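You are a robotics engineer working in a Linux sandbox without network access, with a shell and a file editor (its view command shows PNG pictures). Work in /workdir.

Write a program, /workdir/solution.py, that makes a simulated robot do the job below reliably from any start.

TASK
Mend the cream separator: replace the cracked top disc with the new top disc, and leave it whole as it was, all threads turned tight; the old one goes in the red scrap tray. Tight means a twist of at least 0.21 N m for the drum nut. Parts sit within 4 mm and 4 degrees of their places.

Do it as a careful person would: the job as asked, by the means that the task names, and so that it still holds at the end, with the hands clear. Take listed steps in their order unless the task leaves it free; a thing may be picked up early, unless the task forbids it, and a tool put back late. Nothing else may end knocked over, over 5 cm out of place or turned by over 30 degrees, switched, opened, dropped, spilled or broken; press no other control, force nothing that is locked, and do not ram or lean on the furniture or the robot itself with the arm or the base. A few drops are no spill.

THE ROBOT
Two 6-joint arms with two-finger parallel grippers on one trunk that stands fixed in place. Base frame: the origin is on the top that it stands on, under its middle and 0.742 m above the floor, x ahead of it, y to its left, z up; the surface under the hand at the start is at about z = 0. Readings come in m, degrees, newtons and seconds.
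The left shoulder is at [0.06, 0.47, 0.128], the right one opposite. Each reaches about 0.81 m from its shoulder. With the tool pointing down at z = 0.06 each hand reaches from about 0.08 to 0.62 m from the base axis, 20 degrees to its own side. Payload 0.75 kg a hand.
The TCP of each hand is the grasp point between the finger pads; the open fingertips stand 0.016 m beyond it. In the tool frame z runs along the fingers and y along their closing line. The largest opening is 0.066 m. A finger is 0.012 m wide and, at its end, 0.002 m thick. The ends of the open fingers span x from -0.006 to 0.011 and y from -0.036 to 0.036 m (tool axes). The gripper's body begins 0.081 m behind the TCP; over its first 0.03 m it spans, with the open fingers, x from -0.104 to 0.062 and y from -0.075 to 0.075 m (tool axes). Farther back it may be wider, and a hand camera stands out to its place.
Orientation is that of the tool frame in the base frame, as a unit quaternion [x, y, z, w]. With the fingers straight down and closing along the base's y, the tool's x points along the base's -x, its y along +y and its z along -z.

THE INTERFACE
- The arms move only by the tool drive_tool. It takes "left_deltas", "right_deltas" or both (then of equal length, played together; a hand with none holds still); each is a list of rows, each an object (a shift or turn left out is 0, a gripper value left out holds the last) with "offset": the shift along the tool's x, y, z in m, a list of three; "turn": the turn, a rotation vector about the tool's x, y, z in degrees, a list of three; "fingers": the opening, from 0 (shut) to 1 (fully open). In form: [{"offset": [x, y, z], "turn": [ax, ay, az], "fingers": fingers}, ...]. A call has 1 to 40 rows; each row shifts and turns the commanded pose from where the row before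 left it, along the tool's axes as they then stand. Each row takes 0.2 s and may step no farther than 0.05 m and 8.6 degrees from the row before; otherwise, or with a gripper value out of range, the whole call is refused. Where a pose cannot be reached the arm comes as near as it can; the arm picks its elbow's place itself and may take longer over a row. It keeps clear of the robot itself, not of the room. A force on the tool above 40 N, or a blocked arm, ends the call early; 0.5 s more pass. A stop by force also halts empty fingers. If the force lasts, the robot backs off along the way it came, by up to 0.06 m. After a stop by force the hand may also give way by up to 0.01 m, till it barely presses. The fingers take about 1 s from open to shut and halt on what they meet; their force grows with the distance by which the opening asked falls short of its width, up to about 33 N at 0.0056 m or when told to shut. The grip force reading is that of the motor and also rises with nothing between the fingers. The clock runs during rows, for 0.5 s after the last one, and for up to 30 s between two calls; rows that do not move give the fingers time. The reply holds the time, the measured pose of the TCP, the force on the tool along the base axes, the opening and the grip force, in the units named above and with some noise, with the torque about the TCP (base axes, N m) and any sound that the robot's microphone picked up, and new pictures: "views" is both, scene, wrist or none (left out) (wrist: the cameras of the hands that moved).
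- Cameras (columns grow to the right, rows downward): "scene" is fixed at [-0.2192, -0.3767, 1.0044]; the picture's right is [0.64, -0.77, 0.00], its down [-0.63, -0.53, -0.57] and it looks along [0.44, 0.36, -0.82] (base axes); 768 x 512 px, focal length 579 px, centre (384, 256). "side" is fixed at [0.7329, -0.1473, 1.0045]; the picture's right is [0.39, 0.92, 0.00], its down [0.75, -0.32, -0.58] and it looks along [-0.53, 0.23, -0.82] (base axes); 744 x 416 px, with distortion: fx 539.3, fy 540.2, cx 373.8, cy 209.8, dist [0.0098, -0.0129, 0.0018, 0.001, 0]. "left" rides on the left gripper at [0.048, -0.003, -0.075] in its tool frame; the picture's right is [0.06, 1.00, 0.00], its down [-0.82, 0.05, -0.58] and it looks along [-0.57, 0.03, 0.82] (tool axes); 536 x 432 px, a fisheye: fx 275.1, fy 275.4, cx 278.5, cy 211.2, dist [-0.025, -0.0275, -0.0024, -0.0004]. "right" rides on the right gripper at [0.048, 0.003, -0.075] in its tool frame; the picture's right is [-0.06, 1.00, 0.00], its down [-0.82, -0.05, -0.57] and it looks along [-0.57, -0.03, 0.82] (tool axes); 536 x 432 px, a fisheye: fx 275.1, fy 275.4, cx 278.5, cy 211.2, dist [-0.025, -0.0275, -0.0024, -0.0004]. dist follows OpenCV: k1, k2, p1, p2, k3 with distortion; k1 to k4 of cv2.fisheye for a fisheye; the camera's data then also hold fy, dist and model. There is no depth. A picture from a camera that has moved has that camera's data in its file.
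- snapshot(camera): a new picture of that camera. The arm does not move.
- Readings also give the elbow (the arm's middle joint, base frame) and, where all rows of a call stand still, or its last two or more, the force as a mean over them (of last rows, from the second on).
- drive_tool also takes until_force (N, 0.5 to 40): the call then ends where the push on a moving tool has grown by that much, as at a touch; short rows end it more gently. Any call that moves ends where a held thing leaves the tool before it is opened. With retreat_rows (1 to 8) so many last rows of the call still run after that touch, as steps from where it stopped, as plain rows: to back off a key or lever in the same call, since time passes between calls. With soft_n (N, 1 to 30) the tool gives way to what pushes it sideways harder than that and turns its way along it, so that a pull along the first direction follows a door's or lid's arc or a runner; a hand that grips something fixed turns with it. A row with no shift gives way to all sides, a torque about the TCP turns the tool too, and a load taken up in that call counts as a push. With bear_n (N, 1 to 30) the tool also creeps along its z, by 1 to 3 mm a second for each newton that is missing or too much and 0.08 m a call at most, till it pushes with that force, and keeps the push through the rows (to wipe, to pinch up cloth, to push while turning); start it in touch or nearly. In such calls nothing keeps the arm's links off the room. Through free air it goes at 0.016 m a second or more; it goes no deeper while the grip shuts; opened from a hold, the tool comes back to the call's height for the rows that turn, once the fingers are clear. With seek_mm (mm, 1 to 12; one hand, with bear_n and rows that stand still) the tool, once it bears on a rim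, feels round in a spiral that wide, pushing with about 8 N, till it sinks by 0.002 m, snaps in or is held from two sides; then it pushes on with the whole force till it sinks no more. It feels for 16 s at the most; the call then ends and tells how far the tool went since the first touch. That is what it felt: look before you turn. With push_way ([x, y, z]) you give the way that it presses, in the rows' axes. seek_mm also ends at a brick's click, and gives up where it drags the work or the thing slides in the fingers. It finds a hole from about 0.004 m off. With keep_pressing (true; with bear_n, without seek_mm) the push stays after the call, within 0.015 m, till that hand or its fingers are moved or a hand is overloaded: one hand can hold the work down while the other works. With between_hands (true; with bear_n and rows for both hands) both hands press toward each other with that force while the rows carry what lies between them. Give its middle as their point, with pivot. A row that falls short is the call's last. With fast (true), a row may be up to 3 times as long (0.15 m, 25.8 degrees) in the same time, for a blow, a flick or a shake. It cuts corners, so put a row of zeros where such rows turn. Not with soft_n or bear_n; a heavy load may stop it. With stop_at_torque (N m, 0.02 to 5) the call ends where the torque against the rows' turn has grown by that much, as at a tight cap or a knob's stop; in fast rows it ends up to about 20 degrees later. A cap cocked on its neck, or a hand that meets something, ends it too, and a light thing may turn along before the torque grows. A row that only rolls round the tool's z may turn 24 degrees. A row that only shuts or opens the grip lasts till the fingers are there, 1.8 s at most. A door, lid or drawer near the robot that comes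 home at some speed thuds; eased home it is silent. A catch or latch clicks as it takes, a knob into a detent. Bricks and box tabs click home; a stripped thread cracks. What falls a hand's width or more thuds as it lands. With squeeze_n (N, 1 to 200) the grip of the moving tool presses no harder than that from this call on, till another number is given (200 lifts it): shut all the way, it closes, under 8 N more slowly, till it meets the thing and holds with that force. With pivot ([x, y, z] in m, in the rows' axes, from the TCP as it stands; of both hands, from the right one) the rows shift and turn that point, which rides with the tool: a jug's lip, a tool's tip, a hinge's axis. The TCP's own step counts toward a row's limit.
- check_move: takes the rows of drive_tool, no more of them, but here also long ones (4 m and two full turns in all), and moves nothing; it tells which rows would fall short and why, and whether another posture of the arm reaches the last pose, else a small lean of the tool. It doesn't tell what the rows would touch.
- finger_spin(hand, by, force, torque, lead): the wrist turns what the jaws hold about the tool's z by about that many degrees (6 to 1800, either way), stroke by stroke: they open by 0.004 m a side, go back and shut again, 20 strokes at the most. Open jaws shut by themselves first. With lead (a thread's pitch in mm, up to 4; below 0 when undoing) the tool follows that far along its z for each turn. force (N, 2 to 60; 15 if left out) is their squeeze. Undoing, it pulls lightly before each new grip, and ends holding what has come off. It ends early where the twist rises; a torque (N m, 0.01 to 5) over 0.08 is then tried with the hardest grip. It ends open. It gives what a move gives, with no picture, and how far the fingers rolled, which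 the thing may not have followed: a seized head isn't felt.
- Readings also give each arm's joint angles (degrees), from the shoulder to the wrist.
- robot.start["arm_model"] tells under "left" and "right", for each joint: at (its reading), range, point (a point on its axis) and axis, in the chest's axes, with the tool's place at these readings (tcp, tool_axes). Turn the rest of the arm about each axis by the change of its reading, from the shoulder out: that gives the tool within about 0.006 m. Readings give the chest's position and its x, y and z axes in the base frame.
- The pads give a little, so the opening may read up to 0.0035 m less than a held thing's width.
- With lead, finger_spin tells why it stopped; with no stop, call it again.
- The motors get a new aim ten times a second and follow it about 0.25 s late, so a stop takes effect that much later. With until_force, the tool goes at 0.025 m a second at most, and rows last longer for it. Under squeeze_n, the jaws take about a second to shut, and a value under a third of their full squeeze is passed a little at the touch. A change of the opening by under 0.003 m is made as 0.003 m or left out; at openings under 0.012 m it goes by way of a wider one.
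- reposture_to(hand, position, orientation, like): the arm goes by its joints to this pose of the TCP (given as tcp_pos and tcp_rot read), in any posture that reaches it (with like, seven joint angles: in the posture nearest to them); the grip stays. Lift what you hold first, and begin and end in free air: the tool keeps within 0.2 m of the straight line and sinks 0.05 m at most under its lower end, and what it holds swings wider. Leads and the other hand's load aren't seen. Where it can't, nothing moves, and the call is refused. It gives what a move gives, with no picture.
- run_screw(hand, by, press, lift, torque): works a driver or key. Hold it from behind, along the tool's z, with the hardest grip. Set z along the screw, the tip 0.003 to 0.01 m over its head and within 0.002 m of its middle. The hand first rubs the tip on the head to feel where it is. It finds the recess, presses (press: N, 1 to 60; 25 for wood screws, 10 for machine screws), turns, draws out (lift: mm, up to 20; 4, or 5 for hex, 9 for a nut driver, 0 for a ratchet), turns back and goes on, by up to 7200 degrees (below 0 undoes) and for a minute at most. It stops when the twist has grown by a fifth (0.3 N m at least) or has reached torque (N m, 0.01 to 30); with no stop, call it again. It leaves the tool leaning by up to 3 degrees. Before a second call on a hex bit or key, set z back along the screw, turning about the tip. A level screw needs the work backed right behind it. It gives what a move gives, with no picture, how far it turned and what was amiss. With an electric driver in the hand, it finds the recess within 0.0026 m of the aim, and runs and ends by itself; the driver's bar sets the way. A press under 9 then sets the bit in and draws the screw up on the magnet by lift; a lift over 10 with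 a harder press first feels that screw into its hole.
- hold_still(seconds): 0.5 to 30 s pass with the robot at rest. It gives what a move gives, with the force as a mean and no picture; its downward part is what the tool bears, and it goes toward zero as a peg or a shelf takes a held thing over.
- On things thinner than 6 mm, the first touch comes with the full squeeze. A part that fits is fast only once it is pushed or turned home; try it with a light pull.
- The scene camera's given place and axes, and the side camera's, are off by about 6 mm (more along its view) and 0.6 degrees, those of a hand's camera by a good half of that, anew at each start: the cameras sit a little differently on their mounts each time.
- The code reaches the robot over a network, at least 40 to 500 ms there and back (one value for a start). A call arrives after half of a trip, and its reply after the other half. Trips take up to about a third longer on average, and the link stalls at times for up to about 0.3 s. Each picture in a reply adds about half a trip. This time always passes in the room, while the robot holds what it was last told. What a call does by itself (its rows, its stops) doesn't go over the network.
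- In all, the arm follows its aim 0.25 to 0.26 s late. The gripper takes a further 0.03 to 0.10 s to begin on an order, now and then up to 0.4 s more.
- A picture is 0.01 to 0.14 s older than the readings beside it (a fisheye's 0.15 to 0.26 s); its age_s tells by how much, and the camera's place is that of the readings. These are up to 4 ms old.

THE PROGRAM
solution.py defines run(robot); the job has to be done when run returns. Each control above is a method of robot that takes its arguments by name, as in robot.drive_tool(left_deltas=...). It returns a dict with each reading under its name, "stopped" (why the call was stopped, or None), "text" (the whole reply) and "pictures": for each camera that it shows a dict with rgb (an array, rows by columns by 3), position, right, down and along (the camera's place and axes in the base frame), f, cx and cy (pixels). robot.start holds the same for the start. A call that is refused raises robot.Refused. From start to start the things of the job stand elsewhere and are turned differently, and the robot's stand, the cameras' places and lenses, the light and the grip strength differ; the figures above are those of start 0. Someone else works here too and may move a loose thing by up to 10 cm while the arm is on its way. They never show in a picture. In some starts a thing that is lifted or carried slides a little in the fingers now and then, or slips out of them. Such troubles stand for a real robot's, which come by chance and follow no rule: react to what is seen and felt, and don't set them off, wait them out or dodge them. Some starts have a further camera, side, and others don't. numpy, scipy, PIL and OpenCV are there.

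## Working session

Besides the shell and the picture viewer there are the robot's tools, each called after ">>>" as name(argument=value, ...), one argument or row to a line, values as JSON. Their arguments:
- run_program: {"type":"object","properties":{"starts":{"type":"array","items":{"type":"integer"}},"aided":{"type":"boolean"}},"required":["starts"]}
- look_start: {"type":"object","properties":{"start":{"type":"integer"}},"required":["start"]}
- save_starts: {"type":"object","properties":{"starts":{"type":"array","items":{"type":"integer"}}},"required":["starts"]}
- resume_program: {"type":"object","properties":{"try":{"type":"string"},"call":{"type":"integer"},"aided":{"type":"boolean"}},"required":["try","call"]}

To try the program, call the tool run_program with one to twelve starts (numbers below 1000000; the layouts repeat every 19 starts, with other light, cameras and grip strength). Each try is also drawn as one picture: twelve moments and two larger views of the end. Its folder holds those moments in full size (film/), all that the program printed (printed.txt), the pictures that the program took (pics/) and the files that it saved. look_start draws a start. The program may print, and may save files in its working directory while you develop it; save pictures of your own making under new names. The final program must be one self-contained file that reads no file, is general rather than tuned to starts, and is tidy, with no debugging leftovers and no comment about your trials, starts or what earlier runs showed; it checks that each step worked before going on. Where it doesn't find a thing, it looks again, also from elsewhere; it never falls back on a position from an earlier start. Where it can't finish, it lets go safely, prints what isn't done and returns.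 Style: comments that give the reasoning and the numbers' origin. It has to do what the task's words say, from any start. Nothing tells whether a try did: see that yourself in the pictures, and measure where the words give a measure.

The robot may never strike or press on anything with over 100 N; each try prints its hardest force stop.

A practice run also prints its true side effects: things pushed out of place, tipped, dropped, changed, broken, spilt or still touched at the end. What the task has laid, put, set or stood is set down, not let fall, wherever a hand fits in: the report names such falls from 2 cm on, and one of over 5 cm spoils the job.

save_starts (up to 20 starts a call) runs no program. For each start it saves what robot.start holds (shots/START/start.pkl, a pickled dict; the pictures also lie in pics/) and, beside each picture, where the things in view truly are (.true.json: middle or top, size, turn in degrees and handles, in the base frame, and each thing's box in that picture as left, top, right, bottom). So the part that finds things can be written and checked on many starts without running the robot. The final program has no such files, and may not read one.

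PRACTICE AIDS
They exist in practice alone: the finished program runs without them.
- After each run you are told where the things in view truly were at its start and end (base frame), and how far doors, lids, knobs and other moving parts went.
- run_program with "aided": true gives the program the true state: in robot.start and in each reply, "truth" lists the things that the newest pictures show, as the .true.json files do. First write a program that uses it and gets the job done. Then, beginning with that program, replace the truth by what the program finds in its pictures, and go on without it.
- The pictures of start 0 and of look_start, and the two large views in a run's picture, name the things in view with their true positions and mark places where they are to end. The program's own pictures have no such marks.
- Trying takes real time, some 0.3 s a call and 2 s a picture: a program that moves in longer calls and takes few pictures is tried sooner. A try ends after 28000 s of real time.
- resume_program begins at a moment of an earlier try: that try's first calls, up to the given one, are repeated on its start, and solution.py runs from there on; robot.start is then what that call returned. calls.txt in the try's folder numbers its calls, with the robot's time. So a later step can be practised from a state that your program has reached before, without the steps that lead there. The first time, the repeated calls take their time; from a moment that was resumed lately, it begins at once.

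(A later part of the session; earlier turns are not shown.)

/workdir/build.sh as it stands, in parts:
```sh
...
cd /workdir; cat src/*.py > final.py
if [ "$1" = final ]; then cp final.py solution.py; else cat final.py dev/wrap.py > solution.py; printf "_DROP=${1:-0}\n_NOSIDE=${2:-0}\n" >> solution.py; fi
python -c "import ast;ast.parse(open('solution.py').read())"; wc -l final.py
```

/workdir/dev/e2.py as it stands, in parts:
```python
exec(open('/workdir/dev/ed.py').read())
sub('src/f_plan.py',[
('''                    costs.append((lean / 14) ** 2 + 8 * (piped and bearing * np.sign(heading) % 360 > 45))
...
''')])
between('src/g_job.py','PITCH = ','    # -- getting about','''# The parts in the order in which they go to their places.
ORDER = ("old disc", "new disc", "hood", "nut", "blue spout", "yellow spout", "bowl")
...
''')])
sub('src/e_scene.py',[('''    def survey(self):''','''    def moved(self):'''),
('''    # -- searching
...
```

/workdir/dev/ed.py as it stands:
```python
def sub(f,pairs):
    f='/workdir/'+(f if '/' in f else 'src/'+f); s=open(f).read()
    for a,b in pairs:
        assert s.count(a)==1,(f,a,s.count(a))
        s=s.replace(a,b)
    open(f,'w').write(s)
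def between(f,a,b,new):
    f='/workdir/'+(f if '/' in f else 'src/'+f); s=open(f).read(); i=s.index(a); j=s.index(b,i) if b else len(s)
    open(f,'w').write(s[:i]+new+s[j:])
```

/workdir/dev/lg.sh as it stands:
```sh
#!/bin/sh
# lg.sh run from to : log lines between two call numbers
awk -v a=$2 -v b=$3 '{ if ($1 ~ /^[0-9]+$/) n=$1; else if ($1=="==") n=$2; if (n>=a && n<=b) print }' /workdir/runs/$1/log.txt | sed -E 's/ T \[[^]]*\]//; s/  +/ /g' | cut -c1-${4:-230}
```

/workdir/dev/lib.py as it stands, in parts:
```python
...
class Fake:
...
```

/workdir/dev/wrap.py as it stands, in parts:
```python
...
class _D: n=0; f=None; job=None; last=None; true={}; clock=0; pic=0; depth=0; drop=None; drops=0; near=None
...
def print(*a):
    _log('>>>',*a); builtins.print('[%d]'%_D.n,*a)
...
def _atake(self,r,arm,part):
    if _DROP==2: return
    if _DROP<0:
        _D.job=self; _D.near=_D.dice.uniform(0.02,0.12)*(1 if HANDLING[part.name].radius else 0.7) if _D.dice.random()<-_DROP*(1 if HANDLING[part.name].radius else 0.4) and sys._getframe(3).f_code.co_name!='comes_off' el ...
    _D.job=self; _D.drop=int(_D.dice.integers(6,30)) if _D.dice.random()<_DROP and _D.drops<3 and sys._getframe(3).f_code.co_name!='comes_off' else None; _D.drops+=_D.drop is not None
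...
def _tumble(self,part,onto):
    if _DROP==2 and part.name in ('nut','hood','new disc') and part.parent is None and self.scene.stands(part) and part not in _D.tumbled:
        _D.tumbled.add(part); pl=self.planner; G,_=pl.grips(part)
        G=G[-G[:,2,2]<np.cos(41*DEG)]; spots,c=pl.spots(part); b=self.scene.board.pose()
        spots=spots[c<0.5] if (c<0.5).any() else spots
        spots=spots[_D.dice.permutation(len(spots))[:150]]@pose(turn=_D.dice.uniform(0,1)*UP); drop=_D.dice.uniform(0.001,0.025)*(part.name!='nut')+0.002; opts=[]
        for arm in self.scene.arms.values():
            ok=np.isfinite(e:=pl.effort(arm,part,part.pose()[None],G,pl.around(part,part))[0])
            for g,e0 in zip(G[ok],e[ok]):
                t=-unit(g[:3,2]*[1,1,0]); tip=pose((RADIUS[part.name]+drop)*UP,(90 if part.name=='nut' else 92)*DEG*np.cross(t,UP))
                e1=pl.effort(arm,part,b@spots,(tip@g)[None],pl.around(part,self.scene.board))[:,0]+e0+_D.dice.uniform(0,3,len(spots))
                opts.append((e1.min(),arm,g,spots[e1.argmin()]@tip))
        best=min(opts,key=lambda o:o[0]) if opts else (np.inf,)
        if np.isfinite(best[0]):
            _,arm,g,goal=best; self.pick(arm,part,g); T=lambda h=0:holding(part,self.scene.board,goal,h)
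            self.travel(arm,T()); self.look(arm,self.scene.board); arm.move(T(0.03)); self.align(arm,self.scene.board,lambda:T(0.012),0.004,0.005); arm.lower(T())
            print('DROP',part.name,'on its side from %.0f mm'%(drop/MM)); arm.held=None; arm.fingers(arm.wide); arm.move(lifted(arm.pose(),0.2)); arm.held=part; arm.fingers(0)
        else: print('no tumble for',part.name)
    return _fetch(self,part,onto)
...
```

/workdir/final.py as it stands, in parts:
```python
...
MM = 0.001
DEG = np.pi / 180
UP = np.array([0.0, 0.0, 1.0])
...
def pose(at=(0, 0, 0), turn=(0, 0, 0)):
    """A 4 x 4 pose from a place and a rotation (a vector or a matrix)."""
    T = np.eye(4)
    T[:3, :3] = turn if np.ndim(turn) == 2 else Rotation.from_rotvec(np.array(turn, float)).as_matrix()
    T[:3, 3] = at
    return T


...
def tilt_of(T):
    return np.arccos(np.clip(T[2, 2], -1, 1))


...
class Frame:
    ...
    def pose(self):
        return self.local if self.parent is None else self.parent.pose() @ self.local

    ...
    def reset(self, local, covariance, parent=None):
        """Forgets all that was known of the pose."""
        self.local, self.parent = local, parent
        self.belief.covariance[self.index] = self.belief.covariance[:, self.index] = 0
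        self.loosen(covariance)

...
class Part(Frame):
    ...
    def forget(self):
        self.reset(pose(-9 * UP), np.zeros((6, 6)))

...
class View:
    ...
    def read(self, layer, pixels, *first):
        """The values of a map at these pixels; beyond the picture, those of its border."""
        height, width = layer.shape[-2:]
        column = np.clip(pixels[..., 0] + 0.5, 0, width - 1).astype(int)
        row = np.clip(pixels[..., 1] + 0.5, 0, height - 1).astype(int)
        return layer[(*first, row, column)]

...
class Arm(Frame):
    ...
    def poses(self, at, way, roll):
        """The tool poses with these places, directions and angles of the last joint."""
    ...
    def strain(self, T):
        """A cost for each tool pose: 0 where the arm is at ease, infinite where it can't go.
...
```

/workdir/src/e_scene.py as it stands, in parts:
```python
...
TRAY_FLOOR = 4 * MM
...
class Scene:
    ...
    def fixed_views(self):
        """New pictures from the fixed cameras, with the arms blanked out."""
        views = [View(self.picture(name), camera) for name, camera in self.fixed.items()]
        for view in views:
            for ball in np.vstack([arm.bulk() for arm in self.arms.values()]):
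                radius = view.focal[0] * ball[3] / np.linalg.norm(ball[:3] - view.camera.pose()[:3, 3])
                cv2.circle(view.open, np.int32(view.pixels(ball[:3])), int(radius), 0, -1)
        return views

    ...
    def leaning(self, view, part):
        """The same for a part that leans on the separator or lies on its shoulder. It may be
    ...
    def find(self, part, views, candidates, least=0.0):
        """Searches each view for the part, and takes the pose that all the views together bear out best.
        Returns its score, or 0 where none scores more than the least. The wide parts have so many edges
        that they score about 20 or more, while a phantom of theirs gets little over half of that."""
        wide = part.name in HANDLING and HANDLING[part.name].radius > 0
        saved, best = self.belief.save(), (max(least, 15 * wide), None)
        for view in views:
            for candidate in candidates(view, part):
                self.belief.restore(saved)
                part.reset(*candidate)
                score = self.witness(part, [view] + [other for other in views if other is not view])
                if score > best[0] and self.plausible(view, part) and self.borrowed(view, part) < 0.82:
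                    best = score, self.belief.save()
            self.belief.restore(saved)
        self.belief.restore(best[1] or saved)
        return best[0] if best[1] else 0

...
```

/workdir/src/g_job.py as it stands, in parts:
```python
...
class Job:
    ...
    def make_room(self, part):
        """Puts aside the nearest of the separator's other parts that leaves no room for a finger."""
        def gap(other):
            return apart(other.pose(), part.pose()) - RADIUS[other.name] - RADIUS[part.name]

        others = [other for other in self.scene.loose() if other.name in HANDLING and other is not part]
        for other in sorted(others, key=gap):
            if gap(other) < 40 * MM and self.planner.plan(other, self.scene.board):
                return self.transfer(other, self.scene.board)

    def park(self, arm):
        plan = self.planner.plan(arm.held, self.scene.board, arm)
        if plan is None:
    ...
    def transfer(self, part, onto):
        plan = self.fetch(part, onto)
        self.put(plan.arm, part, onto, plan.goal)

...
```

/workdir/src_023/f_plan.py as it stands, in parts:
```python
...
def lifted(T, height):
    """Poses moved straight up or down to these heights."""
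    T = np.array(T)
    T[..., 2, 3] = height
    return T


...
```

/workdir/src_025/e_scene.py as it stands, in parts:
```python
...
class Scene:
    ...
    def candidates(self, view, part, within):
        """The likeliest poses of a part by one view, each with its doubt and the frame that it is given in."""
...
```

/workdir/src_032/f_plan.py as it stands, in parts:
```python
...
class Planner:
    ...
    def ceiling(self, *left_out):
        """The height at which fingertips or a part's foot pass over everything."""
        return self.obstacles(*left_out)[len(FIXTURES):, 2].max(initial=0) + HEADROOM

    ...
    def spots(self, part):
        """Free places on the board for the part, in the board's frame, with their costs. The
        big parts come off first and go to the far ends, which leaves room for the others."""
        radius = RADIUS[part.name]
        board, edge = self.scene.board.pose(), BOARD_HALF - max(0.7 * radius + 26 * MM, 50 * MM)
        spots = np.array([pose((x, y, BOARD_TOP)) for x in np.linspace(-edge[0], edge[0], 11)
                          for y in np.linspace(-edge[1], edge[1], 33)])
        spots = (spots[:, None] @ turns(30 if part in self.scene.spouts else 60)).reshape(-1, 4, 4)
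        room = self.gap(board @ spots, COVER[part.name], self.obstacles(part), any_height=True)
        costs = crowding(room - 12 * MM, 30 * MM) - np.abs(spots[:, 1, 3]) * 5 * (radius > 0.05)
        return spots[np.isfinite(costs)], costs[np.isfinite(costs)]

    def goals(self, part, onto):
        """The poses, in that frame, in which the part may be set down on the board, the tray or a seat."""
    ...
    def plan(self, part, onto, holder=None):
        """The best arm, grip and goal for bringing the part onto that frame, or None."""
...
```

>>> run_program(
  starts=[600005,600006,600007,600008,600009,600010,600011,600012],
  aided=true,
)

```text
start 600005: the program ran to its end; ended at 582 s after 339 calls; force stops 0; side effects: none; picture: runs/032_start600005/film.png
truly, at the start (base frame, m): new top disc middle [0.19, -0.142, 0.029], turned 28.0 degrees; skim milk spout middle [0.296, 0.02, 0.102], turned 110.0 degrees; cream spout middle [0.296, -0.029, 0.139], turned -110.0 degrees; milk bowl middle [0.305, -0.005, 0.193], turned -90.0 degrees; scrap top [0.22, -0.3, 0.016], turned -90.0 degrees; red scrap tray middle [0.22, -0.3, 0.026], turned -90.0 degrees; separator base middle [0.305, -0.005, 0.084], turned -90.0 degrees; separator leaflet middle [0.585, 0.237, 0.133], turned -91.0 degrees; separator board middle [0.305, -0.005, 0.006], turned -90.0 degrees
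truly, at the end (base frame, m): new top disc middle [0.202, -0.123, 0.03], turned -28.0 degrees; drum hood middle [0.39, -0.129, 0.033], turned -90.0 degrees; skim milk spout middle [0.201, 0.208, 0.032], turned 119.0 degrees; cream spout middle [0.362, -0.319, 0.036], turned -120.0 degrees; milk bowl middle [0.369, 0.287, 0.05], turned -29.0 degrees; drum nut middle [0.303, -0.173, 0.018], turned 42.0 degrees; cracked top disc middle [0.22, -0.297, 0.033], turned -133.0 degrees; scrap top [0.22, -0.3, 0.016], turned -90.0 degrees; red scrap tray middle [0.22, -0.3, 0.026], turned -90.0 degrees; separator leaflet middle [0.585, 0.237, 0.133], turned -91.0 degrees
[317] DROP new disc on its side from 21 mm
[320] Looking again, since the new disc has slipped out of the fingers.
[326] LOCATE new disc 3 20 [244.  13.  45.] tilt 86 true ([0.202, -0.123, 0.03], 116, 0)
[329] Looking again, since no hand could get at the new disc.
[331] Looking again, since no hand could get at the new disc.
[333] Looking again, since no hand could get at the new disc.
[335] Looking again, since no hand could get at the new disc.
[337] Looking again, since no hand could get at the new disc.
[337] Giving up, since six attempts in a row have failed.
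[339] Not done, as these aren't in place: new disc, hood, nut, blue spout, yellow spout, bowl.
calls 339 clock 582.3 real 1362 cpu 194

start 600006: the program ran to its end; ended at 1553 s after 771 calls; force stops 0; side effects: none; picture: runs/032_start600006/film.png
truly, at the start (base frame, m): new top disc middle [0.202, -0.218, 0.029], turned -153.0 degrees; skim milk spout middle [0.346, -0.03, 0.102], turned 110.0 degrees; cream spout middle [0.346, -0.079, 0.139], turned -110.0 degrees; milk bowl middle [0.355, -0.055, 0.193], turned -90.0 degrees; scrap top [0.27, -0.35, 0.016], turned -90.0 degrees; red scrap tray middle [0.27, -0.35, 0.026], turned -90.0 degrees; separator base middle [0.355, -0.055, 0.084], turned -90.0 degrees; separator board middle [0.355, -0.055, 0.006], turned -90.0 degrees
truly, at the end (base frame, m): drum hood middle [0.355, -0.054, 0.123], turned 72.0 degrees; skim milk spout middle [0.4, 0.105, 0.032], turned -180.0 degrees; cream spout middle [0.412, -0.363, 0.036], turned -118.0 degrees; milk bowl middle [0.31, 0.254, 0.05], turned -89.0 degrees; drum nut middle [0.243, 0.074, 0.018], turned -37.0 degrees; cracked top disc middle [0.272, -0.349, 0.033], turned -122.0 degrees; scrap top [0.27, -0.35, 0.016], turned -90.0 degrees; red scrap tray middle [0.27, -0.35, 0.026], turned -90.0 degrees
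[302] DROP new disc on its side from 15 mm
[305] Looking again, since the new disc has slipped out of the fingers.
[311] LOCATE new disc 3 31 [225.  24.  31.] tilt 118 true ([0.228, 0.022, 0.03], 117, 0)
[345] LOCATE new disc 3 58 [ 242. -193.   29.] tilt 0 true ([0.244, -0.195, 0.029], 0, 0)
[402] DROP hood on its side from 21 mm
[405] Looking again, since the hood has slipped out of the fingers.
[411] LOCATE hood 3 46 [ 209. -190.   37.] tilt 117 true ([0.211, -0.195, 0.037], 118, 0)
[445] LOCATE hood 3 59 [ 243. -181.   33.] tilt 0 true ([0.245, -0.184, 0.033], 0, 0)
[516] DROP nut on its side from 2 mm
[519] Looking again, since the nut has slipped out of the fingers.
[525] LOCATE nut 3 14 [ 368. -235.   18.] tilt 0 true ([0.369, -0.234, 0.026], 90, 0)
[538] LOCATE nut 3 24 [ 367. -231.   27.] tilt 91 true ([0.369, -0.234, 0.026], 90, 0)
[538] Looking again, since the nut doesn't show where it was.
[576] LOCATE nut 3 11 [241.  94.  18.] tilt 0 true ([0.244, 0.092, 0.018], 180, 0)
[613] Looking again, since the nut needs another grip.
[644] Looking again, since the nut needs another grip.
[675] Looking again, since the nut needs another grip.
[706] Looking again, since the nut needs another grip.
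[737] Looking again, since the nut needs another grip.
[768] Looking again, since the nut needs another grip.
[768] Giving up, since six attempts in a row have failed.
[771] Not done, as these aren't in place: nut, blue spout, yellow spout, bowl.
calls 771 clock 1552.5 real 3310 cpu 754

start 600007: the program ran to its end; ended at 1248 s after 519 calls; force stops 0; side effects: none; picture: runs/032_start600007/film.png
truly, at the start (base frame, m): new top disc middle [0.214, -0.145, 0.029], turned 161.0 degrees; skim milk spout middle [0.346, -0.031, 0.102], turned 110.0 degrees; cream spout middle [0.346, -0.079, 0.139], turned -110.0 degrees; milk bowl middle [0.355, -0.055, 0.193], turned -90.0 degrees; scrap top [0.27, -0.35, 0.016], turned -90.0 degrees; red scrap tray middle [0.27, -0.35, 0.026], turned -90.0 degrees; separator base middle [0.355, -0.055, 0.084], turned -90.0 degrees; separator board middle [0.355, -0.055, 0.006], turned -90.0 degrees
truly, at the end (base frame, m): new top disc middle [0.355, -0.056, 0.119], turned 172.0 degrees; drum hood middle [0.355, -0.056, 0.123], turned 171.0 degrees; skim milk spout middle [0.243, 0.098, 0.032], turned 150.0 degrees; cream spout middle [0.414, -0.385, 0.036], turned -119.0 degrees; milk bowl middle [0.327, 0.25, 0.05], turned -91.0 degrees; drum nut middle [0.442, -0.155, 0.018], turned 157.0 degrees; cracked top disc middle [0.271, -0.35, 0.033], turned -120.0 degrees; scrap top [0.27, -0.35, 0.016], turned -90.0 degrees; red scrap tray middle [0.27, -0.35, 0.026], turned -90.0 degrees
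NO SIDE
[32] Looking again, since the bowl has slipped out of the fingers.
[37] LOCATE bowl 2 35 [322. 246.  49.] tilt 0 true ([0.327, 0.25, 0.05], 0, 0)
[277] DROP new disc on its side from 14 mm
[280] Looking again, since the new disc has slipped out of the fingers.
[285] LOCATE new disc 2 32 [ 223. -152.   32.] tilt 116 true ([0.224, -0.153, 0.03], 117, 0)
[315] LOCATE new disc 2 18 [ 240. -158.   28.] tilt 0 true ([0.241, -0.157, 0.029], 0, 0)
[372] DROP hood on its side from 21 mm
[375] Looking again, since the hood has slipped out of the fingers.
[380] LOCATE hood 2 34 [ 210. -169.   36.] tilt 117 true ([0.212, -0.168, 0.037], 118, 0)
[410] LOCATE hood 2 44 [ 253. -191.   33.] tilt 0 true ([0.255, -0.19, 0.033], 0, 0)
[470] DROP nut on its side from 2 mm
[473] Looking again, since the nut has slipped out of the fingers.
[478] LOCATE nut 2 19 [ 324. -213.   27.] tilt 90 true ([0.326, -0.213, 0.026], 90, 0)
[510] LOCATE nut 2 7 [105. 380.  15.] tilt 15 true ([0.442, -0.155, 0.018], 0, 0)
[512] Looking again, since no hand could get at the nut.
[513] Looking again, since no hand could get at the nut.
[514] Looking again, since no hand could get at the nut.
[515] Looking again, since no hand could get at the nut.
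[516] Looking again, since no hand could get at the nut.
[517] Looking again, since no hand could get at the nut.
[517] Giving up, since six attempts in a row have failed.
[519] Not done, as these aren't in place: nut, blue spout, yellow spout, bowl.
calls 519 clock 1248.3 real 2679 cpu 607

start 600008: the program ran to its end; ended at 1297 s after 708 calls; force stops 0; side effects: none; picture: runs/032_start600008/film.png
truly, at the start (base frame, m): new top disc middle [0.229, 0.048, 0.029], turned 121.0 degrees; skim milk spout middle [0.346, 0.069, 0.102], turned 110.0 degrees; cream spout middle [0.346, 0.021, 0.139], turned -110.0 degrees; milk bowl middle [0.355, 0.045, 0.193], turned -90.0 degrees; scrap top [0.27, -0.25, 0.016], turned -90.0 degrees; red scrap tray middle [0.27, -0.25, 0.026], turned -90.0 degrees; separator leaflet middle [0.627, 0.283, 0.133], turned -89.0 degrees
truly, at the end (base frame, m): skim milk spout middle [0.346, 0.07, 0.102], turned 109.0 degrees; cream spout middle [0.347, 0.02, 0.139], turned -110.0 degrees; milk bowl middle [0.356, 0.046, 0.193], turned -90.0 degrees; cracked top disc middle [0.272, -0.249, 0.033], turned -122.0 degrees; scrap top [0.27, -0.249, 0.016], turned -90.0 degrees; red scrap tray middle [0.27, -0.249, 0.026], turned -90.0 degrees; separator leaflet middle [0.627, 0.283, 0.133], turned -89.0 degrees
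[323] DROP new disc on its side from 25 mm
[326] Looking again, since the new disc has slipped out of the fingers.
[332] LOCATE new disc 3 33 [221. -87.  31.] tilt 119 true ([0.225, -0.087, 0.03], 117, 0)
[365] LOCATE new disc 3 53 [295. -90.  29.] tilt 0 true ([0.297, -0.089, 0.029], 0, 0)
[404] no tumble for hood
[443] no tumble for nut
[708] The separator is mended.
calls 708 clock 1297.2 real 2828 cpu 335

start 600009: the program ran to its end; ended at 1211 s after 711 calls; force stops 0; side effects: none; picture: runs/032_start600009/film.png
truly, at the start (base frame, m): new top disc middle [0.177, -0.13, 0.024], turned 25.0 degrees; skim milk spout middle [0.346, 0.069, 0.102], turned 110.0 degrees; cream spout middle [0.346, 0.021, 0.139], turned -110.0 degrees; milk bowl middle [0.355, 0.045, 0.193], turned -90.0 degrees; scrap top [0.27, -0.25, 0.016], turned -90.0 degrees; red scrap tray middle [0.27, -0.25, 0.026], turned -90.0 degrees
truly, at the end (base frame, m): skim milk spout middle [0.346, 0.07, 0.102], turned 110.0 degrees; cream spout middle [0.346, 0.022, 0.139], turned -109.0 degrees; milk bowl middle [0.355, 0.044, 0.193], turned -90.0 degrees; cracked top disc middle [0.27, -0.249, 0.033], turned -96.0 degrees; scrap top [0.27, -0.25, 0.016], turned -90.0 degrees; red scrap tray middle [0.27, -0.25, 0.026], turned -90.0 degrees
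[298] DROP new disc on its side from 9 mm
[301] Looking again, since the new disc has slipped out of the fingers.
[307] LOCATE new disc 3 18 [274. -90.  31.] tilt 118 true ([0.274, -0.087, 0.03], 117, 0)
[344] LOCATE new disc 3 48 [ 271. -102.   29.] tilt 0 true ([0.27, -0.099, 0.029], 0, 0)
[386] no tumble for hood
[425] no tumble for nut
[711] The separator is mended.
calls 711 clock 1211.1 real 2902 cpu 374

start 600010: the program ran to its end; ended at 1312 s after 732 calls; force stops 0; side effects: none; picture: runs/032_start600010/film.png
truly, at the start (base frame, m): new top disc middle [0.235, -0.095, 0.029], turned 18.0 degrees; skim milk spout middle [0.346, 0.069, 0.102], turned 110.0 degrees; cream spout middle [0.346, 0.021, 0.139], turned -110.0 degrees; milk bowl middle [0.355, 0.045, 0.193], turned -90.0 degrees; scrap top [0.27, -0.25, 0.016], turned -90.0 degrees; red scrap tray middle [0.27, -0.25, 0.026], turned -90.0 degrees; separator leaflet middle [0.631, 0.27, 0.133], turned -91.0 degrees
truly, at the end (base frame, m): skim milk spout middle [0.346, 0.07, 0.102], turned 110.0 degrees; cream spout middle [0.346, 0.02, 0.139], turned -110.0 degrees; milk bowl middle [0.355, 0.045, 0.193], turned -90.0 degrees; cracked top disc middle [0.271, -0.249, 0.033], turned -125.0 degrees; scrap top [0.27, -0.25, 0.016], turned -90.0 degrees; red scrap tray middle [0.27, -0.25, 0.026], turned -90.0 degrees; separator leaflet middle [0.631, 0.27, 0.133], turned -91.0 degrees
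[201] Looking again, since the nut has slipped out of the fingers.
[208] LOCATE nut 3 29 [402. 188.  18.] tilt 0 true ([0.406, 0.185, 0.018], 0, 0)
[306] DROP new disc on its side from 4 mm
[309] Looking again, since the new disc has slipped out of the fingers.
[315] LOCATE new disc 3 33 [ 336. -117.   30.] tilt 118 true ([0.338, -0.119, 0.03], 116, 0)
[354] LOCATE new disc 3 55 [283. -86.  29.] tilt 0 true ([0.286, -0.088, 0.029], 0, 0)
[385] The new disc is held up 32 mm above its place.
[395] The new disc is held up 20 mm above its place.
[400] The new disc is held up 20 mm above its place.
[415] The new disc is held up 20 mm above its place.
[420] The new disc is held up 20 mm above its place.
[449] Looking again, since the hood has slipped out of the fingers.
[455] LOCATE hood 3 42 [287. 376.  33.] tilt 0 true ([0.292, 0.374, 0.033], 0, 0)
[490] no tumble for nut
[732] The separator is mended.
calls 732 clock 1312.1 real 3036 cpu 483

start 600011: the program ran to its end; ended at 1309 s after 748 calls; force stops 0; side effects: none; picture: runs/032_start600011/film.png
truly, at the start (base frame, m): new top disc middle [0.176, -0.189, 0.024], turned -19.0 degrees; skim milk spout middle [0.346, -0.03, 0.102], turned 110.0 degrees; cream spout middle [0.346, -0.079, 0.139], turned -110.0 degrees; milk bowl middle [0.355, -0.055, 0.193], turned -90.0 degrees; scrap top [0.316, -0.266, 0.016], turned -24.0 degrees; red scrap tray middle [0.316, -0.266, 0.026], turned -24.0 degrees; separator base middle [0.355, -0.055, 0.084], turned -90.0 degrees; separator board middle [0.355, -0.055, 0.006], turned -90.0 degrees
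truly, at the end (base frame, m): skim milk spout middle [0.347, -0.03, 0.102], turned 110.0 degrees; cream spout middle [0.346, -0.079, 0.139], turned -110.0 degrees; milk bowl middle [0.356, -0.056, 0.193], turned -97.0 degrees; cracked top disc middle [0.319, -0.265, 0.033], turned -120.0 degrees; scrap top [0.316, -0.266, 0.016], turned -24.0 degrees; red scrap tray middle [0.316, -0.266, 0.026], turned -24.0 degrees
[320] DROP new disc on its side from 18 mm
[323] Looking again, since the new disc has slipped out of the fingers.
[329] LOCATE new disc 3 36 [ 222. -146.   31.] tilt 116 true ([0.226, -0.142, 0.03], 116, 0)
[364] LOCATE new disc 3 28 [ 248. -141.   28.] tilt 0 true ([0.25, -0.135, 0.029], 0, 0)
[418] Looking again, since the hood has slipped out of the fingers.
[424] LOCATE hood 3 32 [ 257. -386.   33.] tilt 0 true ([0.262, -0.382, 0.033], 0, 0)
[467] no tumble for nut
[635] Looking again, since the yellow spout has slipped out of the fingers.
[642] LOCATE yellow spout 3 84 [ 437. -372.   36.] tilt 0 true ([0.42, -0.378, 0.036], 0, 0)
[698] Looking again, since the bowl has slipped out of the fingers.
[704] LOCATE bowl 3 31 [319. 147.  50.] tilt 0 true ([0.326, 0.15, 0.05], 0, 0)
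[748] The separator is mended.
calls 748 clock 1309.1 real 3283 cpu 721

start 600012: the program ran to its end; ended at 516 s after 301 calls; force stops 0; side effects: none; picture: runs/032_start600012/film.png
truly, at the start (base frame, m): new top disc middle [0.18, -0.174, 0.024], turned -36.0 degrees; skim milk spout middle [0.346, -0.03, 0.102], turned 110.0 degrees; cream spout middle [0.346, -0.079, 0.139], turned -110.0 degrees; milk bowl middle [0.355, -0.055, 0.193], turned -90.0 degrees; scrap top [0.27, -0.35, 0.016], turned -90.0 degrees; separator base middle [0.355, -0.055, 0.084], turned -90.0 degrees; red scrap tray middle [0.27, -0.35, 0.026], turned -90.0 degrees; separator board middle [0.355, -0.055, 0.006], turned -90.0 degrees
truly, at the end (base frame, m): new top disc middle [0.203, -0.068, 0.029], turned 105.0 degrees; drum hood middle [0.396, -0.2, 0.033], turned -90.0 degrees; skim milk spout middle [0.252, 0.103, 0.032], turned 120.0 degrees; cream spout middle [0.413, -0.368, 0.036], turned -119.0 degrees; milk bowl middle [0.34, 0.242, 0.05], turned -90.0 degrees; drum nut middle [0.291, -0.203, 0.018], turned 70.0 degrees; cracked top disc middle [0.272, -0.35, 0.033], turned -124.0 degrees; scrap top [0.27, -0.35, 0.016], turned -90.0 degrees; red scrap tray middle [0.27, -0.35, 0.026], turned -90.0 degrees
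NO SIDE
[287] Looking again, since the new disc has slipped out of the fingers.
[293] LOCATE new disc 2 34 [200. -69.  29.] tilt 179 true ([0.203, -0.068, 0.029], 180, 0)
[295] Looking again, since no hand could get at the new disc.
[296] Looking again, since no hand could get at the new disc.
[297] Looking again, since no hand could get at the new disc.
[298] Looking again, since no hand could get at the new disc.
[299] Looking again, since no hand could get at the new disc.
[299] Giving up, since six attempts in a row have failed.
[301] Not done, as these aren't in place: new disc, hood, nut, blue spout, yellow spout, bowl.
calls 301 clock 516.3 real 957 cpu 140
```

```bash
cd /workdir; sh dev/lg.sh 032_start600005 318 330 330 | grep -v "^ [0-9]" | head -24; echo; sh dev/lg.sh 032_start600007 503 512 330 | grep  "FIND\|==" | head -20; echo; sh dev/lg.sh 032_start600006 576 616 200 | grep -A1 "== .* \(fetch\|pick\|park\|put\|let_go\|take_up\)" | head -30; grep "FIND" runs/032_start600006/log.txt | tail -9 | cut -c1-60,200-420
```

```text
>>> Looking again, since the new disc has slipped out of the fingers.
 == 320 take_stock
 == 320 go_home left
 == 320 retrieve right
 == 321 travel right 
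 FIND standing 0 5/0.44/n46/z0.9 2/0.41/n30/z1.9 3/0.39/n28/z0.3 3/0.36/n49/z1.0 2/0.30/n88/z0.4 3/0.51/n77/z3.7 11/0.59/n75/z2.3 6/0.46/n43/z0.2 9/0.57/n47/z0.5 9/0.58/n43/z0.4 7/0.48/n45/z0.2 6/0.45/n45/z0.3 8/0.55/n45/z1.3 4/0.39/n45/z0.8 -0/0.30/n52/z2.1 -1/0.26/n43/z1.9 3/0.34/n52/z0.9 new disc [ 206.4 -108.1 184.8] tilt 91
 FIND lying 0 9/0.54/n73/z2.0 -inf/0.00/n2/z0.0 -inf/0.00/n5/z0.9 2/0.34/n40/z0.9 -2/0.21/n69/z1.2 -inf/0.00/n7/z0.0 -0/0.27/n43/z1.4 3/0.35/n70/z1.2 1/0.33/n43/z1.7 9/0.57/n44/z0.9 3/0.37/n37/z0.4 9/0.68/n39/z2.1 -inf/0.00/n0/z0.0 -inf/0.00/n0/z0.0 7/0.61/n43/z2.2 5/0.48/n40/z1.3 3/0.46/n34/z1.8 6/0.47/n46/z0.6 -0/0.27/n47/z1.2
 FIND leaning 19.63717201824055 10/0.73/n30/z0.6 9/0.74/n26/z0.6 -inf/0.00/n0/z0.0 -inf/0.00/n2/z0.0 3/0.41/n41/z1.4 -1/0.24/n71/z1.2 8/0.54/n41/z0.3 3/0.44/n58/z2.4 -inf/0.00/n6/z0.0 4/0.41/n59/z1.6 12/0.70/n47/z1.5 -inf/0.00/n0/z0.0 -7/0.41/n27/z4.5 3/0.43/n32/z1.7 19/0.90/n47/z0.9 -1/0.31/n77/z2.8 2/0.32/n36/z0.6 12/0.69/n46/
>>> LOCATE new disc 3 20 [244. 13. 45.] tilt 86 true ([0.202, -0.123, 0.03], 116, 0)
 == 326 go_home right
 == 326 travel right 
 missing False 26/0.80/n121/z0.3 22/0.74/n106/z0.4 base [298.2 -2. 12.1] tilt 0.0 yaw 0.3
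 missing False 39/0.83/n123/z0.9 38/0.79/n133/z1.3 tray [ 214.1 -299.6 11.8] tilt 0.1 yaw 90.7 [err [-6. 0. -0.] tilt 0 yaw -90.0]
 missing False 9/0.73/n26/z0.3 7/0.67/n25/z1.3 new disc [258. 4.5 44.2] tilt 86.0 yaw 53.0 [err [ 42. 136. 15.] tilt 116 yaw -28.0]
 missing False 18/0.92/n42/z0.3 16/0.74/n57/z0.4 hood [ 383.3 -127. 11.8] tilt 0.1 yaw 0.2 [err [-7. 2. -0.] tilt 0 yaw -90.0]
 missing False 9/0.79/n21/z0.3 10/0.88/n21/z0.1 nut [ 297.2 -171.2 11.7] tilt 0.1 yaw -60.0 [err [-6. 2. -0.] tilt 0 yaw 42.0]
 missing False 29/0.83/n140/z0.3 27/0.77/n145/z0.4 blue spout [204.2 186.8 11.8] tilt 0.3 yaw 120.3 [err [-9. 2. -0.] tilt 0 yaw 119.0]
 missing False 31/0.85/n146/z0.3 27/0.76/n154/z0.4 yellow spout [ 370.1 -294.6 12.9] tilt 0.1 yaw -119.0 [err [-5. 2. 0.] tilt 0 yaw -120.0]
 missing False -inf/0.00/n0/z0.0 25/0.77/n118/z0.8 bowl [359.3 291.4 12.1] tilt 0.1 yaw 60.3 [err [-10. 5. -0.] tilt 0 yaw -29.0]
 see fixed True 7/0.83/n14/z0.4 PIPE yellow spout [ 370.2 -294.6 12.8] tilt 0.2 yaw -118.7 [err [-5. 2. 0.] tilt 0 yaw -120.0] seat -109.4
 see fixed False 5/0.68/n14/z0.2 5/0.64/n14/z0.1 PIPE blue spout [204.1 186.8 11.8] tilt 0.3 yaw 120.3 [err [-9. 2. -0.] tilt 0 yaw 119.0] seat 110.2
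 PIPE TURN blue spout 0 1.00
 see fixed True 5/0.64/n14/z0.1 PIPE blue spout [204.1 186.7 11.8] tilt 0.3 yaw 120.1 [err [-9. 2. -0.] tilt 0 yaw 119.0] seat 110.2
 see fixed True 9/0.82/n22/z0.9 PIPE yellow spout [ 370. -294.6 12.9] tilt 0.2 yaw -119.0 [err [-5. 2. 0.] tilt 0 yaw -120.0] seat -109.4

 == 504 let_go right nut board 
 == 504 retrieve right
 == 505 travel right 
 FIND standing 6.6214017566181305 5/0.89/n20/z3.1 -inf/0.00/n0/z0.0 7/0.85/n20/z2.4 -inf/0.00/n0/z0.0 -3/0.13/n30/z0.2 5/0.79/n15/z1.7 5/0.68/n26/z2.8 2/0.40/n20/z0.6 3/0.65/n50/z4.3 1/0.31/n16/z0.8 2/0.39/n21/z0.5 -0/0.22/n12/z0.5 -2/0.17/n22/z0.7 1/0.32/n20/z0.4 nut [105.8 378.5 8.7] tilt 14.7 yaw -60.2 [err [-337. 535. -3.] t
 FIND lying 0 4/0.45/n37/z1.2 0/0.36/n21/z1.9 9/0.67/n32/z0.9 4/0.44/n37/z1.3 2/0.40/n31/z1.3 9/0.62/n35/z0.7 5/0.48/n33/z0.7 1/0.35/n20/z0.7 7/0.69/n20/z0.9 3/0.46/n26/z1.7 -0/0.26/n23/z0.9 6/0.65/n21/z0.8 7/0.65/n21/z0.3 6/0.68/n21/z1.5 -1/0.19/n9/z0.8 5/0.55/n20/z0.8 3/0.45/n21/z0.9 -0/0.23/n18/z0.5 nut [105.8 378.5 8.7] tilt
 FIND leaning 0 7/0.50/n46/z0.9 2/0.58/n11/z1.5 1/0.53/n32/z3.3 11/0.72/n36/z0.9 1/0.31/n31/z1.1 12/0.70/n40/z0.9 10/0.68/n34/z1.0 1/0.31/n14/z0.6 8/0.75/n22/z1.3 2/0.38/n27/z1.4 10/0.82/n23/z0.8 -inf/0.00/n0/z0.0 7/0.78/n23/z2.1 -0/0.26/n23/z0.8 5/0.59/n20/z0.6 1/0.34/n21/z1.0 -0/0.25/n20/z0.6 6/0.75/n18/z1.8 nut [105.8 378.5 8
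 == 510 take_stock
 == 510 go_home left
 == 510 go_home right
 == 510 travel right 
 == 512 advance nut blue spout yellow spout bowl
 == 512 screw_down
 == 512 set_on_thread
 == 512 fetch nut 
 == 512 make_room nut
 == 512 take_stock
 == 512 go_home left
 == 512 go_home right

 == 579 fetch nut 
 == 579 pick left nut 
 == 579 reach left nut 
--
 == 596 take_up left nut
 == 596 lift left nut board
--
 == 598 park left
 == 598 put left nut board 
 == 598 bring left nut board 
--
 == 608 let_go left nut board 
 609 1269s l 2 d [0 0 0] [0 0 0] 0.6969696969696969 -> [240.2 96.6 30.7] F [-0.2, -0.4, 1.6] op 46.2 0.1 j 4.8 
--
 == 616 fetch nut 
 == 616 pick left nut 
 == 616 reach left nut 
      FIND standing 13.921375855927769 -1/0.22/n34/z0.5 5/0.0/z0.5 8/0.74/n20/z0.1 -inf/0.00/n0/z0.0 6/0.64/n20/z0.4 3/0.48/n18/z0.7 -0/0.26/n20/z0.7 3/0.44/n21/z0.6 7/0.68/n20/z0.2 -inf/0.00/n0/z0.0 7/0.70/n20/z0.3 -0/0.23/n20/z0.5 -1/0.19/n21/z0.3 nut [ 367.5 -234.6   12. ] tilt
      FIND lying 0 9/0.79/n33/z2.6 2/0.43/n15/z0.6 0/0.38/n1.47/n19/z0.8 1/0.35/n14/z0.5 1/0.35/n19/z0.8 4/0.63/n21/z1.9 -1/0.20/n19/z0.7 8/0.79/n19/z1.0 -inf/0.00/n0/z0.0 7/0.71/n21/z0.6 6/0.63/n21/z0.7 0/0.33/n13/z1.1 0/0.29/n21/z0.7 0/0.29/n21/z1.0 -1/0.21/n19/z0.5 8/0.76/n21/z
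      FIND leaning 0 11/0.80/n31/z1.6 12/0.96/n22/z1.1 -inf/z0.9 0/0.32/n29/z1.5 4/0.63/n17/z1.9 5/0.58/n21/z1.0 0/0.28/n20/z0.8 3/0.45/n19/z0.9 3/0.48/n19/z0.8 8/0.72/n22/z0.6 -inf/0.00/n0/z0.0 9/0.81/n21/z0.6 -inf/0.00/n1/z1.1 3/0.52/n13/z0.7 1/0.35/n13/z1.0 -1/0.19/n21/z0.5 0/0
      FIND standing 9.627232214610217 9/0.87/n20/z1.4 -inf/0/n0/z0.0 -0/0.29/n24/z1.5 -inf/0.00/n0/z0.0 -inf/0.00/n0/z0.0 3/0.55/n18/z1.5 4/0.52/n17/z0.4 0/0.40/n21/z2.2 -1/0.22/n20/z0.8 3/0.48/n18/z0.8 -1/0.20/n20/z0.5 -1/0.18/n22/z0.4 -1/0.19/n21/z0.5 -1/0.24/n20/z0.9 2/0.38/n21
      FIND lying 23.80860440935968 24/0.80/n99/z1.0 -inf/0.053/z1.4 8/0.46/n101/z1.4 18/0.69/n85/z0.8 -1/0.31/n19/z1.8 3/0.48/n17/z1.1 5/0.63/n20/z1.2 6/0.62/n21/z0.7 4/0.60/n14/z0.4 -1/0.12/n13/z0.3 -2/0.14/n21/z0.4 3/0.51/n14/z0.7 -0/0.23/n23/z0.4 7/0.73/n21/z1.1 3/0.51/n21/z1.7
      FIND leaning 0 6/0.39/n86/z0.6 5/0.41/n54/z0.2 5/0.38/0/0.23/n19/z0.3 -3/0.10/n22/z0.2 3/0.47/n17/z0.9 9/0.75/n23/z0.7 4/0.35/n100/z0.4 5/0.54/n23/z1.2 6/0.69/n21/z1.5 5/0.42/n58/z1.5 1/0.37/n21/z1.0 -0/0.27/n21/z1.3 1/0.36/n20/z0.8 -0/0.25/n20/z0.5 4/0.61/n21/z2.3 -1/0.24/n
      FIND standing 10.581533412916835 3/0.40/n38/z1.4 5/0.4/z1.6 2/0.40/n18/z0.0 -2/0.15/n21/z0.5 11/0.87/n22/z0.1 -inf/0.00/n0/z0.0 -inf/0.00/n0/z0.0 -1/0.21/n20/z0.4 -0/0.24/n20/z0.5 1/0.30/n22/z0.9 4/0.50/n20/z0.8 nut [241.3  94.2  12. ] tilt 0.0 yaw 60.2 [err [-3.  2. -0.] ti
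      FIND lying 0 -inf/0.00/n3/z0.0 1/0.31/n27/z0.9 1/0.38/-0/0.25/n21/z0.6 -1/0.19/n20/z0.6 -0/0.23/n21/z0.5 -1/0.21/n21/z0.3 -1/0.20/n21/z0.5 2/0.40/n20/z1.3 5/0.60/n18/z0.9 -1/0.17/n18/z0.6 -1/0.23/n21/z0.6 8/0.74/n22/z1.1 -inf/0.00/n0/z0.0 -inf/0.00/n0/z0.0 1/0.35/n22/z1.4 -1
      FIND leaning 0 3/0.43/n37/z1.5 2/0.37/n29/z0.7 6/0.61/z1.7 1/0.33/n21/z1.0 3/0.48/n17/z0.6 3/0.42/n21/z0.6 -1/0.19/n21/z0.3 -1/0.22/n21/z0.6 1/0.34/n23/z1.5 8/0.74/n22/z0.5 -1/0.25/n36/z1.2 -inf/0.00/n0/z0.0 0/0.30/n25/z1.0 2/0.35/n23/z0.5 9/0.83/n22/z1.1 -3/0.29/n74/z3.1 7/
```

```bash
cd /workdir; ls runs/032_start600005/ov | tail -8; ls runs/032_start600005/pics | tail -20; ls runs/032_start600007/pics | tail -22
```

```text
0331_scene.jpg
0331_side.jpg
0333_scene.jpg
0333_side.jpg
0335_scene.jpg
0335_side.jpg
0337_scene.jpg
0337_side.jpg
366_scene.json
366_scene.png
367_side.json
367_side.png
368_scene.json
368_scene.png
369_side.json
369_side.png
370_scene.json
370_scene.png
371_side.json
371_side.png
372_scene.json
372_scene.png
373_side.json
373_side.png
374_scene.json
374_scene.png
375_side.json
375_side.png
539_right.json
539_right.png
540_scene.json
540_scene.png
543_right.json
543_right.png
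550_right.json
550_right.png
551_scene.json
551_scene.png
553_scene.json
553_scene.png
554_scene.json
554_scene.png
555_scene.json
555_scene.png
556_scene.json
556_scene.png
557_scene.json
557_scene.png
558_scene.json
558_scene.png
```

```bash
cd /workdir; export OMP_NUM_THREADS=1 OPENBLAS_NUM_THREADS=1; python - <<'E'
exec(open('/workdir/dev/ed.py').read())
sub('e_scene.py',[('''        """Searches each view for the part, and takes the pose that all the views together bear out best.
        Returns its score, or 0 where none scores more than the least. The wide parts have so many edges
        that they score about 20 or more, while a phantom of theirs gets little over half of that."""
''','''        """Searches the views for the part, and takes the pose that all of them together bear out best. Where a
        hand looks, its arm hides things from the fixed cameras, so these only serve as witnesses.
        Returns the score, or 0 where no pose scores more than the least. The wide parts have so many
        edges that they score about 20 or more, while a phantom of theirs gets little over half of that."""
'''),('''        for view in views:
            for candidate in candidates(view, part):''','''        for view in views[:1] if views[0].fisheye else views:
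            for candidate in candidates(view, part):''')])
sub('g_job.py',[('''        """Puts aside the nearest of the separator's other parts that leaves no room for a finger."""''',
'''        """Puts aside the nearest of the separator's other parts that leaves no room for a finger.
        Where there is none, a loose part may have been misjudged, and has to be found anew."""'''),
('''                return self.transfer(other, self.scene.board)
''','''                return self.transfer(other, self.scene.board)
        if part.parent is None:
            part.forget()
''')])
sub('f_plan.py',[('''        return spots[np.isfinite(costs)], costs[np.isfinite(costs)]
''','''        if part.name == "nut":
            costs += np.minimum(self.onward((board @ spots)[:, :3, 3]), 10)
        return spots[np.isfinite(costs)], costs[np.isfinite(costs)]

    def onward(self, places):
        """The least strain with which a hand gets from each place to the thread without leaning."""
        thread = self.scene.seats["nut"].pose()[:3, 3]
        return np.min([sum(arm.strain(arm.poses(at, -UP, 0)) for at in (places, thread))
                       for arm in self.scene.arms.values()], 0)
''')])
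sub('dev/wrap.py',[("if _DROP==2 and part.name in ('nut','hood','new disc')","if _DROP in (2,3) and part.name in ('nut','hood','new disc')[:3 if _DROP==2 else 1]"),
("if _DROP==2: return","if _DROP in (2,3): return"),
("drop=_D.dice.uniform(0.001,0.025)*(part.name!='nut')+0.002","drop=_D.dice.uniform(0.001,0.025)*(part.name!='nut')+0.002+0.012*(part.name=='nut')"),
("G=G[-G[:,2,2]<np.cos(41*DEG)]","G=G[-G[:,2,2]<np.cos((27 if part.name=='nut' else 41)*DEG)]")])
E
cat > dev/t23.py <<'E'
exec(open('/workdir/dev/lib.py').read())
for i in (0,1,2,3,4,5,6,7):
    r=Fake(i); j=Job(r); s=j.scene
    s.base.reset(r.true['base'],np.zeros((6,6))); s.board.reset(r.true['board'],np.zeros((6,6))); s.tray.reset(r.true['tray'],np.zeros((6,6)))
    P=s.parts; ax=r.true['base'][:2,3]
    for n,xy,h in (('bowl',(0.31,0.254),0),('yellow spout',(0.42,-0.34),-120),('blue spout',(0.42,0.12),180)):
        P[n].reset(pose((xy[0]+ax[0]-0.355,xy[1]+ax[1]+0.055,0.012),h*DEG*UP),np.zeros((6,6)))
    P['old disc'].reset(pose(TRAY_FLOOR*UP),np.zeros((6,6)),s.tray); P['new disc'].reset(np.eye(4),np.zeros((6,6)),s.seats['new disc'])
    res=[]; dice=np.random.default_rng(i)
    for k in range(25):
        sp,_=j.planner.spots(P['nut']); T=s.board.pose()@sp[dice.integers(len(sp))]; P['nut'].reset(T,np.zeros((6,6)))
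        for n in range(4):
            if j.planner.plan(P['nut'],s.seats['nut']): break
            p=j.planner.plan(P['nut'],s.board)
            if p is None: n='x'; break
            P['nut'].reset(s.board.pose()@p.goal,np.zeros((6,6)))
        res.append(n)
    print(i,ax,*res,flush=True)
E
timeout 560 python dev/t23.py
```

```text
0 [ 0.305 -0.005] 0 1 0 0 0 0 1 0 0 0 0 x 0 0 0 0 0 0 1 x 0 0 0 0 0
1 [ 0.305 -0.005] 0 0 0 1 0 0 0 x 0 0 0 1 0 0 0 0 1 1 1 0 0 0 0 0 0
2 [ 0.355 -0.055] 3 3 0 0 1 3 0 0 0 1 3 3 3 0 0 0 3 3 0 0 0 0 3 1 0
3 [0.355 0.045] 0 1 0 1 0 0 3 3 0 0 3 x 3 3 0 0 3 3 3 0 3 3 3 3 0
4 [ 0.305 -0.005] 0 x 0 0 x 0 0 1 0 0 0 0 0 0 0 0 0 0 0 0 0 1 0 0 0
5 [ 0.355 -0.055] 0 3 0 3 0 0 0 1 3 0 3 0 0 0 3 0 0 0 1 3 0 0 0 3 1
6 [ 0.355 -0.055] 0 0 0 1 x 3 0 3 0 3 0 0 3 0 0 0 0 0 0 3 0 0 0 0 0
7 [0.355 0.045] x 3 3 1 3 3 0 3 0 3 0 3 x 3 0 0 0 1 0 3 0 3 3 0 0
```

```bash
cd /workdir; export OMP_NUM_THREADS=1 OPENBLAS_NUM_THREADS=1; cat > /tmp/t.py <<'E'
src=open('/workdir/dev/t23.py').read().replace("for i in (0,1,2,3,4,5,6,7)","for i in (2,3)").replace("range(25)","range(4)").replace("            P['nut'].reset(s.board.pose()@p.goal","            print('   ',T[:2,3],p.arm.side,'%.1f'%p.cost,(s.board.pose()@p.goal)[:2,3],'lean %.0f'%(180-tilt_of(p.grip)/DEG),j.planner.onward((s.board.pose()@p.goal)[None,:3,3]))\n            P['nut'].reset(s.board.pose()@p.goal")
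exec(src)
a=s.arms['left']; print(a.upper,a.fore,a.hand,a.shoulder)
for z in (0.012,0.03,0.144):
    print(z,[ '%.1f'%a.strain(a.poses(np.array([0.25,y,z]),-UP,0)) for y in np.arange(-0.15,0.16,0.025)])
E
python /tmp/t.py
```

```text
    [0.443 0.275] left 1.6 [0.245 0.048] lean 0 [0.]
    [0.443 0.275] left 0.3 [0.245 0.048] lean 7 [0.]
    [0.443 0.275] left 0.3 [0.245 0.048] lean 7 [0.]
    [0.443 0.275] left 0.3 [0.245 0.048] lean 7 [0.]
    [0.267 0.069] left 0.4 [0.245 0.048] lean 7 [0.]
    [0.267 0.069] left 0.3 [0.245 0.048] lean 7 [0.]
    [0.267 0.069] left 0.3 [0.245 0.048] lean 7 [0.]
    [0.267 0.069] left 0.3 [0.245 0.048] lean 7 [0.]
2 [ 0.355 -0.055] 3 3 0 0
    [0.245 0.066] left 1.6 [0.267 0.169] lean 14 [0.055]
    [0.267 0.107] left 1.7 [0.245 0.189] lean 14 [0.055]
3 [0.355 0.045] 0 1 0 1
0.30586966178423125 0.2999141710556539 0.199712743709559 [0.06  0.47  0.128]
0.012 ['inf', 'inf', 'inf', '2.8', '0.0', '0.0', '0.0', '0.0', '0.0', '0.0', '0.0', '0.0', '0.0']
0.03 ['inf', 'inf', 'inf', '3.4', '0.1', '0.0', '0.0', '0.0', '0.0', '0.0', '0.0', '0.0', '0.0']
0.144 ['inf', 'inf', 'inf', 'inf', '5.5', '1.0', '0.0', '0.0', '0.0', '0.0', '0.0', '0.0', '0.0']
```

```bash
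cd /workdir; export OMP_NUM_THREADS=1 OPENBLAS_NUM_THREADS=1; python - <<'E'
exec(open('/workdir/dev/ed.py').read())
between('f_plan.py','''        if part.name == "nut":
            costs += np.min''','    def goals(self','''        if part.name == "nut":
            costs += np.minimum(self.onward(part, board @ spots), 10)
        return spots[np.isfinite(costs)], costs[np.isfinite(costs)]

    def onward(self, part, places):
        """The least strain with which a hand gets from each place to the separator without leaning."""
        ends = [lifted(T, self.ceiling(part) + 20 * MM)[..., :3, 3] for T in (places, self.scene.base.pose())]
        return np.min([sum(arm.strain(arm.poses(at, -UP, 0)) for at in ends) for arm in self.scene.arms.values()], 0)

''')
E
timeout 560 python dev/t23.py
```

```text
0 [ 0.305 -0.005] 0 1 0 0 0 0 1 0 0 0 0 x 0 0 0 0 0 0 1 x 0 0 0 0 0
1 [ 0.305 -0.005] 0 0 0 1 0 0 0 x 0 0 0 1 0 0 0 0 1 1 1 0 0 0 0 0 0
2 [ 0.355 -0.055] 1 1 0 0 1 1 0 0 0 1 1 1 1 0 0 0 1 1 0 0 0 0 1 1 0
3 [0.355 0.045] 0 1 0 1 0 0 1 1 0 0 1 x 1 1 0 0 1 1 1 0 1 1 1 1 0
4 [ 0.305 -0.005] 0 x 0 0 x 0 0 1 0 0 0 0 0 0 0 0 0 0 0 0 0 1 0 0 0
5 [ 0.355 -0.055] 0 1 0 1 0 0 0 1 1 0 1 0 0 0 1 0 0 0 1 1 0 0 0 1 1
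6 [ 0.355 -0.055] 0 0 0 1 x 1 0 1 0 1 0 0 1 0 0 0 0 0 0 1 0 0 0 0 0
7 [0.355 0.045] x 1 1 1 1 1 0 1 0 1 0 1 x 1 0 0 0 1 0 1 0 1 1 0 0
```

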